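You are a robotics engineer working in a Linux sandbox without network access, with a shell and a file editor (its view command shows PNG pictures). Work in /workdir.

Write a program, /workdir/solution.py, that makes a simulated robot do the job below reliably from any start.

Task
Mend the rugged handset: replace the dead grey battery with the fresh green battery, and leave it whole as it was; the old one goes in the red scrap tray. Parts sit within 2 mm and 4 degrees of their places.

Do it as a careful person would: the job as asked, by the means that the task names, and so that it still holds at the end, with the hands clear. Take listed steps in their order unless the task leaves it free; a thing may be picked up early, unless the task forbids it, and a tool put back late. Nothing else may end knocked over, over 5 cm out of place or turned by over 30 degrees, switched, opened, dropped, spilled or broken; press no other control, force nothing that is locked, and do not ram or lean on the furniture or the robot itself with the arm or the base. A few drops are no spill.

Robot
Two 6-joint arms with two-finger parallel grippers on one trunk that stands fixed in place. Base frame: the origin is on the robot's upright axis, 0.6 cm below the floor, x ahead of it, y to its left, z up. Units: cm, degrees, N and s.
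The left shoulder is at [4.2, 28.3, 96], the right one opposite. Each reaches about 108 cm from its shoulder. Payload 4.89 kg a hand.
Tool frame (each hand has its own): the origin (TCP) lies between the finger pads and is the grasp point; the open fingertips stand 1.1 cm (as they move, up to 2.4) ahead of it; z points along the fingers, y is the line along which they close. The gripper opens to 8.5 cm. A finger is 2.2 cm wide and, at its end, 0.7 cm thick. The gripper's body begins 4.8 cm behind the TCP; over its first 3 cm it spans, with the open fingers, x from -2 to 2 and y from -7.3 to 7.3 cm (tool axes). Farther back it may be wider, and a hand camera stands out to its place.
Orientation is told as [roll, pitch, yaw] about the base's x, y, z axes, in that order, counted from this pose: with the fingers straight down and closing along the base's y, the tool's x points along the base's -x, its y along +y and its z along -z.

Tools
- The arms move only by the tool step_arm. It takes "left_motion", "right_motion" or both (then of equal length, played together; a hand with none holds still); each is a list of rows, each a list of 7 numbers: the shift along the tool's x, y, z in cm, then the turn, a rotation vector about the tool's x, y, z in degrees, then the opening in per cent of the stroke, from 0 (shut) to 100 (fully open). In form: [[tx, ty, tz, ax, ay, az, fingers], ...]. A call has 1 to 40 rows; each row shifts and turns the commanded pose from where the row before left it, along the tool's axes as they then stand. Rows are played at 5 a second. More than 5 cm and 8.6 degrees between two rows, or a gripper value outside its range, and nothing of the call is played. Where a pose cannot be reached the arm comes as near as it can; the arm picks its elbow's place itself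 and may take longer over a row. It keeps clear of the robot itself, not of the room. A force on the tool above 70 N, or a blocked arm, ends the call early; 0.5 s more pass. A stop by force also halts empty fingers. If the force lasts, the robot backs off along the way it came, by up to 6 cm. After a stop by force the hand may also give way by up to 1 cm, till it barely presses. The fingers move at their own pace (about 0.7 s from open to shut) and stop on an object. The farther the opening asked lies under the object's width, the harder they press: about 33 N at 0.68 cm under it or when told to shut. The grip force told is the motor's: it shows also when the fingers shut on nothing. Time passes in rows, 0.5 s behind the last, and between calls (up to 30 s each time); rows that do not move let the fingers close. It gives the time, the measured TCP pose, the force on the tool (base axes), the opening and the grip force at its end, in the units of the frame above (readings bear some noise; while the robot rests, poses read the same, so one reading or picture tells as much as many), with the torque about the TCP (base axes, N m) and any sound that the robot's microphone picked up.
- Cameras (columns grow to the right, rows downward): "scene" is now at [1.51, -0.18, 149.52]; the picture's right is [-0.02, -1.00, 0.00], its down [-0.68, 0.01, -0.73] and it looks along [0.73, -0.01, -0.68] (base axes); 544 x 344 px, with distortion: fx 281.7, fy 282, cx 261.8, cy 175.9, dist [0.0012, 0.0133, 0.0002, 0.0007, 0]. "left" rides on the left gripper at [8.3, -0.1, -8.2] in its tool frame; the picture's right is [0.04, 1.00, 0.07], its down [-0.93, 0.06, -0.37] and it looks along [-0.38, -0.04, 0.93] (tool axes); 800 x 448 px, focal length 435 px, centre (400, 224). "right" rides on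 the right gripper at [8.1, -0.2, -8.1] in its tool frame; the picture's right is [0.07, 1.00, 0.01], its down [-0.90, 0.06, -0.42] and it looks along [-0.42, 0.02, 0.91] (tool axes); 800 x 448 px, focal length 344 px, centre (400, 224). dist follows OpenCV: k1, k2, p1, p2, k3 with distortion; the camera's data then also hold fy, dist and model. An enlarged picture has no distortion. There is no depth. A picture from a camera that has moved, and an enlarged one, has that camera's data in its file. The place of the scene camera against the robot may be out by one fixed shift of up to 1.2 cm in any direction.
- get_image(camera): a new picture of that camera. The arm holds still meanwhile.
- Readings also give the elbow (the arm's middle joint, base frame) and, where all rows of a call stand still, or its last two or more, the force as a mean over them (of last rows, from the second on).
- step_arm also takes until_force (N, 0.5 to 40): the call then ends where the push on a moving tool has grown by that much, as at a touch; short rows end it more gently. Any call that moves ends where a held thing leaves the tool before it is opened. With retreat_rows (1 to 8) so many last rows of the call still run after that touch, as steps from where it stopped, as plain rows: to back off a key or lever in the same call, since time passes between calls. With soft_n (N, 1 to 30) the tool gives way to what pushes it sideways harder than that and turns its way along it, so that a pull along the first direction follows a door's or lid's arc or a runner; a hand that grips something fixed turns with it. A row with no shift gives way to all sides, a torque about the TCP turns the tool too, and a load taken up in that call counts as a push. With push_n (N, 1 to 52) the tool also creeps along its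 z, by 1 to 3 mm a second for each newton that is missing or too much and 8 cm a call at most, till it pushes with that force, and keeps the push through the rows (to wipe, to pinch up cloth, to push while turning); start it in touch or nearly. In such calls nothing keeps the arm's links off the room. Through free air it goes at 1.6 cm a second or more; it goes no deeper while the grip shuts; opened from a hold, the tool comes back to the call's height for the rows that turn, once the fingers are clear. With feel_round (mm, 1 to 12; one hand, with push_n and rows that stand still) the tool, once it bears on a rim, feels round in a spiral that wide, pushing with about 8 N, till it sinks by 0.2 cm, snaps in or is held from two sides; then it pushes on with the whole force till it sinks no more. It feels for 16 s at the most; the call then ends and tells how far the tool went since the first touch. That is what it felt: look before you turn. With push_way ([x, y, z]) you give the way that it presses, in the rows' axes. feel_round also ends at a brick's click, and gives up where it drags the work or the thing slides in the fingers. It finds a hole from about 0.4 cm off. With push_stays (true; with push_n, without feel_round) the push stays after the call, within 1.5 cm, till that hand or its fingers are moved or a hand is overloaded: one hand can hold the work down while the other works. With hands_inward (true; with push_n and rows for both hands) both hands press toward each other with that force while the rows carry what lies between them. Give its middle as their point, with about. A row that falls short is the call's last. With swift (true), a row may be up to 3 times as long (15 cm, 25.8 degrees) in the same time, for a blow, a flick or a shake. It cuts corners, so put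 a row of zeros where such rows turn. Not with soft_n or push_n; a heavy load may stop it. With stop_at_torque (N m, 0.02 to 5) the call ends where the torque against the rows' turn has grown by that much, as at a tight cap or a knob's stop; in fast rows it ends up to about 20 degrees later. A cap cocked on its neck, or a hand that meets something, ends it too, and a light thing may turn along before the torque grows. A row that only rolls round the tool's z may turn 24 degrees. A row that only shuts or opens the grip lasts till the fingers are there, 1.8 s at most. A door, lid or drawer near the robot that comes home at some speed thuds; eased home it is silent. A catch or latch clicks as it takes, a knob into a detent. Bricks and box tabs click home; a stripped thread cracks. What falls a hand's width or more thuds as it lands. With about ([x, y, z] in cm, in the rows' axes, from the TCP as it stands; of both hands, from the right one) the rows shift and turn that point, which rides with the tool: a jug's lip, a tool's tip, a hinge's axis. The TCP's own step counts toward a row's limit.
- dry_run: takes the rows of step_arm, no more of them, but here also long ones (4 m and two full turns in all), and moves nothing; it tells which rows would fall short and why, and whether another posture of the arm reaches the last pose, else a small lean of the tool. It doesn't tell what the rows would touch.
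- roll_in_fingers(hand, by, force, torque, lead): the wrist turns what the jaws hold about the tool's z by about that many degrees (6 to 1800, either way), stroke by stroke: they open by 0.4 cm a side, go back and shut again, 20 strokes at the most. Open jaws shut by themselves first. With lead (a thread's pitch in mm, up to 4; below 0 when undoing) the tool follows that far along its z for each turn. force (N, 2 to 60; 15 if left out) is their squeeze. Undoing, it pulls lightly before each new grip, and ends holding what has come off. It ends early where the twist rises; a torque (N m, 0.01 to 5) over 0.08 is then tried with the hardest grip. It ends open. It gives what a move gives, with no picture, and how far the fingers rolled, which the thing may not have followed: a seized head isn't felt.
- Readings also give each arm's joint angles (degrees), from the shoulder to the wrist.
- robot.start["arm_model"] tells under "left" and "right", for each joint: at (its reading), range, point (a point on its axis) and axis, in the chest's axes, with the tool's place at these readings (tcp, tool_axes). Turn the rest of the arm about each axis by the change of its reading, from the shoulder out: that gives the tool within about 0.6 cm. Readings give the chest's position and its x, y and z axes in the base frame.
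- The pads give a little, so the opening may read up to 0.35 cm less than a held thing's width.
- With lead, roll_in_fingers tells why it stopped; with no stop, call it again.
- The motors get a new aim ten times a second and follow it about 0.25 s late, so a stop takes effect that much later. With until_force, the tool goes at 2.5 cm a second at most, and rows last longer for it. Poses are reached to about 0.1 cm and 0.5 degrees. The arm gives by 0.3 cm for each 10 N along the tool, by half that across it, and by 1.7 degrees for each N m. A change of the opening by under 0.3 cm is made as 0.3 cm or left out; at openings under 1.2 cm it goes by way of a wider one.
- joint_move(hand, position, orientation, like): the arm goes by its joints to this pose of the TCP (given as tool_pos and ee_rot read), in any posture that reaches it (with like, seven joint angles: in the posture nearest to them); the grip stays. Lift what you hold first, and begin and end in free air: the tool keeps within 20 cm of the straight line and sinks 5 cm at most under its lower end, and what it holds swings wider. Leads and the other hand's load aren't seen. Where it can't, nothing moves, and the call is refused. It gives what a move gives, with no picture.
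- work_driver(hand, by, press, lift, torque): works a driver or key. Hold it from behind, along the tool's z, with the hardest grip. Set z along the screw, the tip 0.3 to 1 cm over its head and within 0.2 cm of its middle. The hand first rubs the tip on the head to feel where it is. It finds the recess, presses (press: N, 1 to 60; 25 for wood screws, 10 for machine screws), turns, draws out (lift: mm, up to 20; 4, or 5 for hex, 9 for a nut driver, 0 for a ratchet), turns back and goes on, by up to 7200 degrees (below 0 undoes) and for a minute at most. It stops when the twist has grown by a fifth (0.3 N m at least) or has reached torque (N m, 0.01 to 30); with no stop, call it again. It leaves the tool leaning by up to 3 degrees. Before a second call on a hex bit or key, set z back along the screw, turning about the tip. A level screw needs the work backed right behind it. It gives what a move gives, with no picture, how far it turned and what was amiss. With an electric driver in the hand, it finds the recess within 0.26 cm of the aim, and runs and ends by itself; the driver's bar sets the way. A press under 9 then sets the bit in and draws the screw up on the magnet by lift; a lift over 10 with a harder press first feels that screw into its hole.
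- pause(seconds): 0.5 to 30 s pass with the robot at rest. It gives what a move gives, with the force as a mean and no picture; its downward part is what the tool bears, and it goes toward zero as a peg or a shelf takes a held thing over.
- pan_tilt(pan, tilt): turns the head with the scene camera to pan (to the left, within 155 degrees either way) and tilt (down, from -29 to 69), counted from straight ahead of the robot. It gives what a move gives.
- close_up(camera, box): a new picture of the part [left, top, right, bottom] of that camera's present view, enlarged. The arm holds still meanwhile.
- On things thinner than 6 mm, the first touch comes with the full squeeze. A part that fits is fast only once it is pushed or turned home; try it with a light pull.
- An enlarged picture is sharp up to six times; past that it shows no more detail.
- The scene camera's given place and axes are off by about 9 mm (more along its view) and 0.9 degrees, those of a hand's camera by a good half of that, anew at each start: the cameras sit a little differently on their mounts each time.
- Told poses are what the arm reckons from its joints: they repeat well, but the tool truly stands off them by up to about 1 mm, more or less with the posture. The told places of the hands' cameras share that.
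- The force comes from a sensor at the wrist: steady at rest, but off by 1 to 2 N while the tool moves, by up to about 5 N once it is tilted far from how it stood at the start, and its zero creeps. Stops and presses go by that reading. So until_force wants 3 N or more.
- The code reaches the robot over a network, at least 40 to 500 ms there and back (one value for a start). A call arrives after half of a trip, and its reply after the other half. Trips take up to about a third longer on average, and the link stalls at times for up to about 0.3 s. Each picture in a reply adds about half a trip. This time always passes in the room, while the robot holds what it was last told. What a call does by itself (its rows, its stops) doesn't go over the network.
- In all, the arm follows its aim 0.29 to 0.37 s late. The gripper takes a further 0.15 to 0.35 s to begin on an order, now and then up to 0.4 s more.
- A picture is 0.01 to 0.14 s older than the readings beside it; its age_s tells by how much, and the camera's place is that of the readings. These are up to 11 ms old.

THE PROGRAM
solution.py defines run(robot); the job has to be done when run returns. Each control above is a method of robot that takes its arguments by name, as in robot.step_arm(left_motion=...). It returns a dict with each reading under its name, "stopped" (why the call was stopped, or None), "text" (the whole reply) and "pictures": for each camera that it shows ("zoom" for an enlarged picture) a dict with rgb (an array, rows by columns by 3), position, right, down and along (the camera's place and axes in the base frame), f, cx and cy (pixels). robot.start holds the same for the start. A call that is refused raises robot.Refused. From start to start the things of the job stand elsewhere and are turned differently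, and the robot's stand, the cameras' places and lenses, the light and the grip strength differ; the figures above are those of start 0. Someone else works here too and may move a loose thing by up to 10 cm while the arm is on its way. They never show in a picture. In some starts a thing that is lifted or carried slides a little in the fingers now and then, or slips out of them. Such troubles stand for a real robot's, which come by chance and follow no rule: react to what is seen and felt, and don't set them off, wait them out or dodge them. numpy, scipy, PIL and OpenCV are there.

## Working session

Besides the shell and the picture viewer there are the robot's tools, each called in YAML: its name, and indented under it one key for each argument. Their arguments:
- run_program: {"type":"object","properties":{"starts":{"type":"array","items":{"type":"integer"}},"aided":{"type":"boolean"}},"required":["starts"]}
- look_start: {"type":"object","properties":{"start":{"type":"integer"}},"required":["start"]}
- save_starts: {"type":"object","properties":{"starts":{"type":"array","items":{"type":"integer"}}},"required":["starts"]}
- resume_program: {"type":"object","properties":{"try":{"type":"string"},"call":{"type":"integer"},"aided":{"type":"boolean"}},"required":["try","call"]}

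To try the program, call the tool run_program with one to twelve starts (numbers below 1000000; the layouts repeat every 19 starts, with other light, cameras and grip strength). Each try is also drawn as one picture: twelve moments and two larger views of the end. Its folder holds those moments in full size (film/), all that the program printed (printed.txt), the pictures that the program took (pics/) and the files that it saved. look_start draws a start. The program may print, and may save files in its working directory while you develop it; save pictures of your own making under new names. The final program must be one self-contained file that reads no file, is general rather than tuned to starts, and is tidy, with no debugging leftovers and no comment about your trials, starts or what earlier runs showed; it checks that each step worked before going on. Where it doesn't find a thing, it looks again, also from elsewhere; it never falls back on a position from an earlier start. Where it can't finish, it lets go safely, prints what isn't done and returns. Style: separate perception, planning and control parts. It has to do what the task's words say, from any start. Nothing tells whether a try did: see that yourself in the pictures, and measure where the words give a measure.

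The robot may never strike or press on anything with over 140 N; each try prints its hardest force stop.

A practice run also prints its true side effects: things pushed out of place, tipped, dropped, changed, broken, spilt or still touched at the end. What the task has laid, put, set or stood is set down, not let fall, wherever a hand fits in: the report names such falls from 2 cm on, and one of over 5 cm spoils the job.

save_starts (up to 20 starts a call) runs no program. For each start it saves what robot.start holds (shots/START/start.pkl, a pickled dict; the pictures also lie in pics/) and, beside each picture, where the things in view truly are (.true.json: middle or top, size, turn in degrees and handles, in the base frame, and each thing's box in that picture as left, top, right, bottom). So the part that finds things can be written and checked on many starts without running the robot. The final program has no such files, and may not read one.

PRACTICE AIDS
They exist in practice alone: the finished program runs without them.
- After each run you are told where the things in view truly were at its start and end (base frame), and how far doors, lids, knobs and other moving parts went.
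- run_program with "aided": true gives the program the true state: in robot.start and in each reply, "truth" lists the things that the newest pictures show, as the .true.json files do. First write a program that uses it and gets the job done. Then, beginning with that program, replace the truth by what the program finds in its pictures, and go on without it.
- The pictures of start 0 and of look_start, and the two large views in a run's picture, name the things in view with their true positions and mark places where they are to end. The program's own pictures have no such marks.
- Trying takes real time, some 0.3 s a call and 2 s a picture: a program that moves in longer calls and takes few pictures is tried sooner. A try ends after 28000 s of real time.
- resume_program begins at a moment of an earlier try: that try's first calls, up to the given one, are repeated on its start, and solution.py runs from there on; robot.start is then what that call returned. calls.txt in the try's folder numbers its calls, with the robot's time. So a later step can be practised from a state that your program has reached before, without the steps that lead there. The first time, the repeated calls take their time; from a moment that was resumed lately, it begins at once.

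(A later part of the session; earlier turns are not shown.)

View /workdir/runs/048_start590435/film.png

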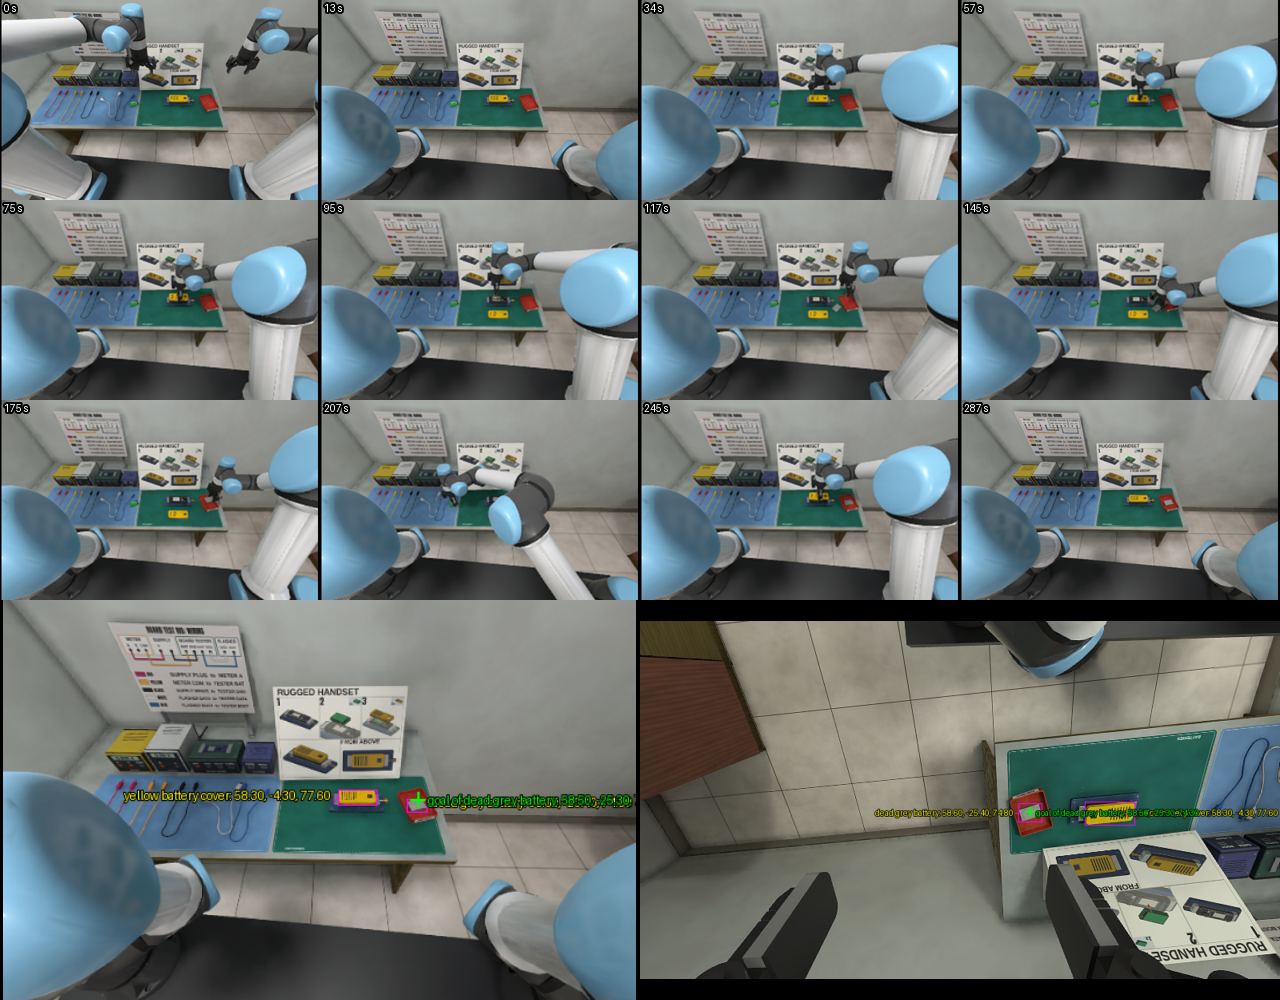

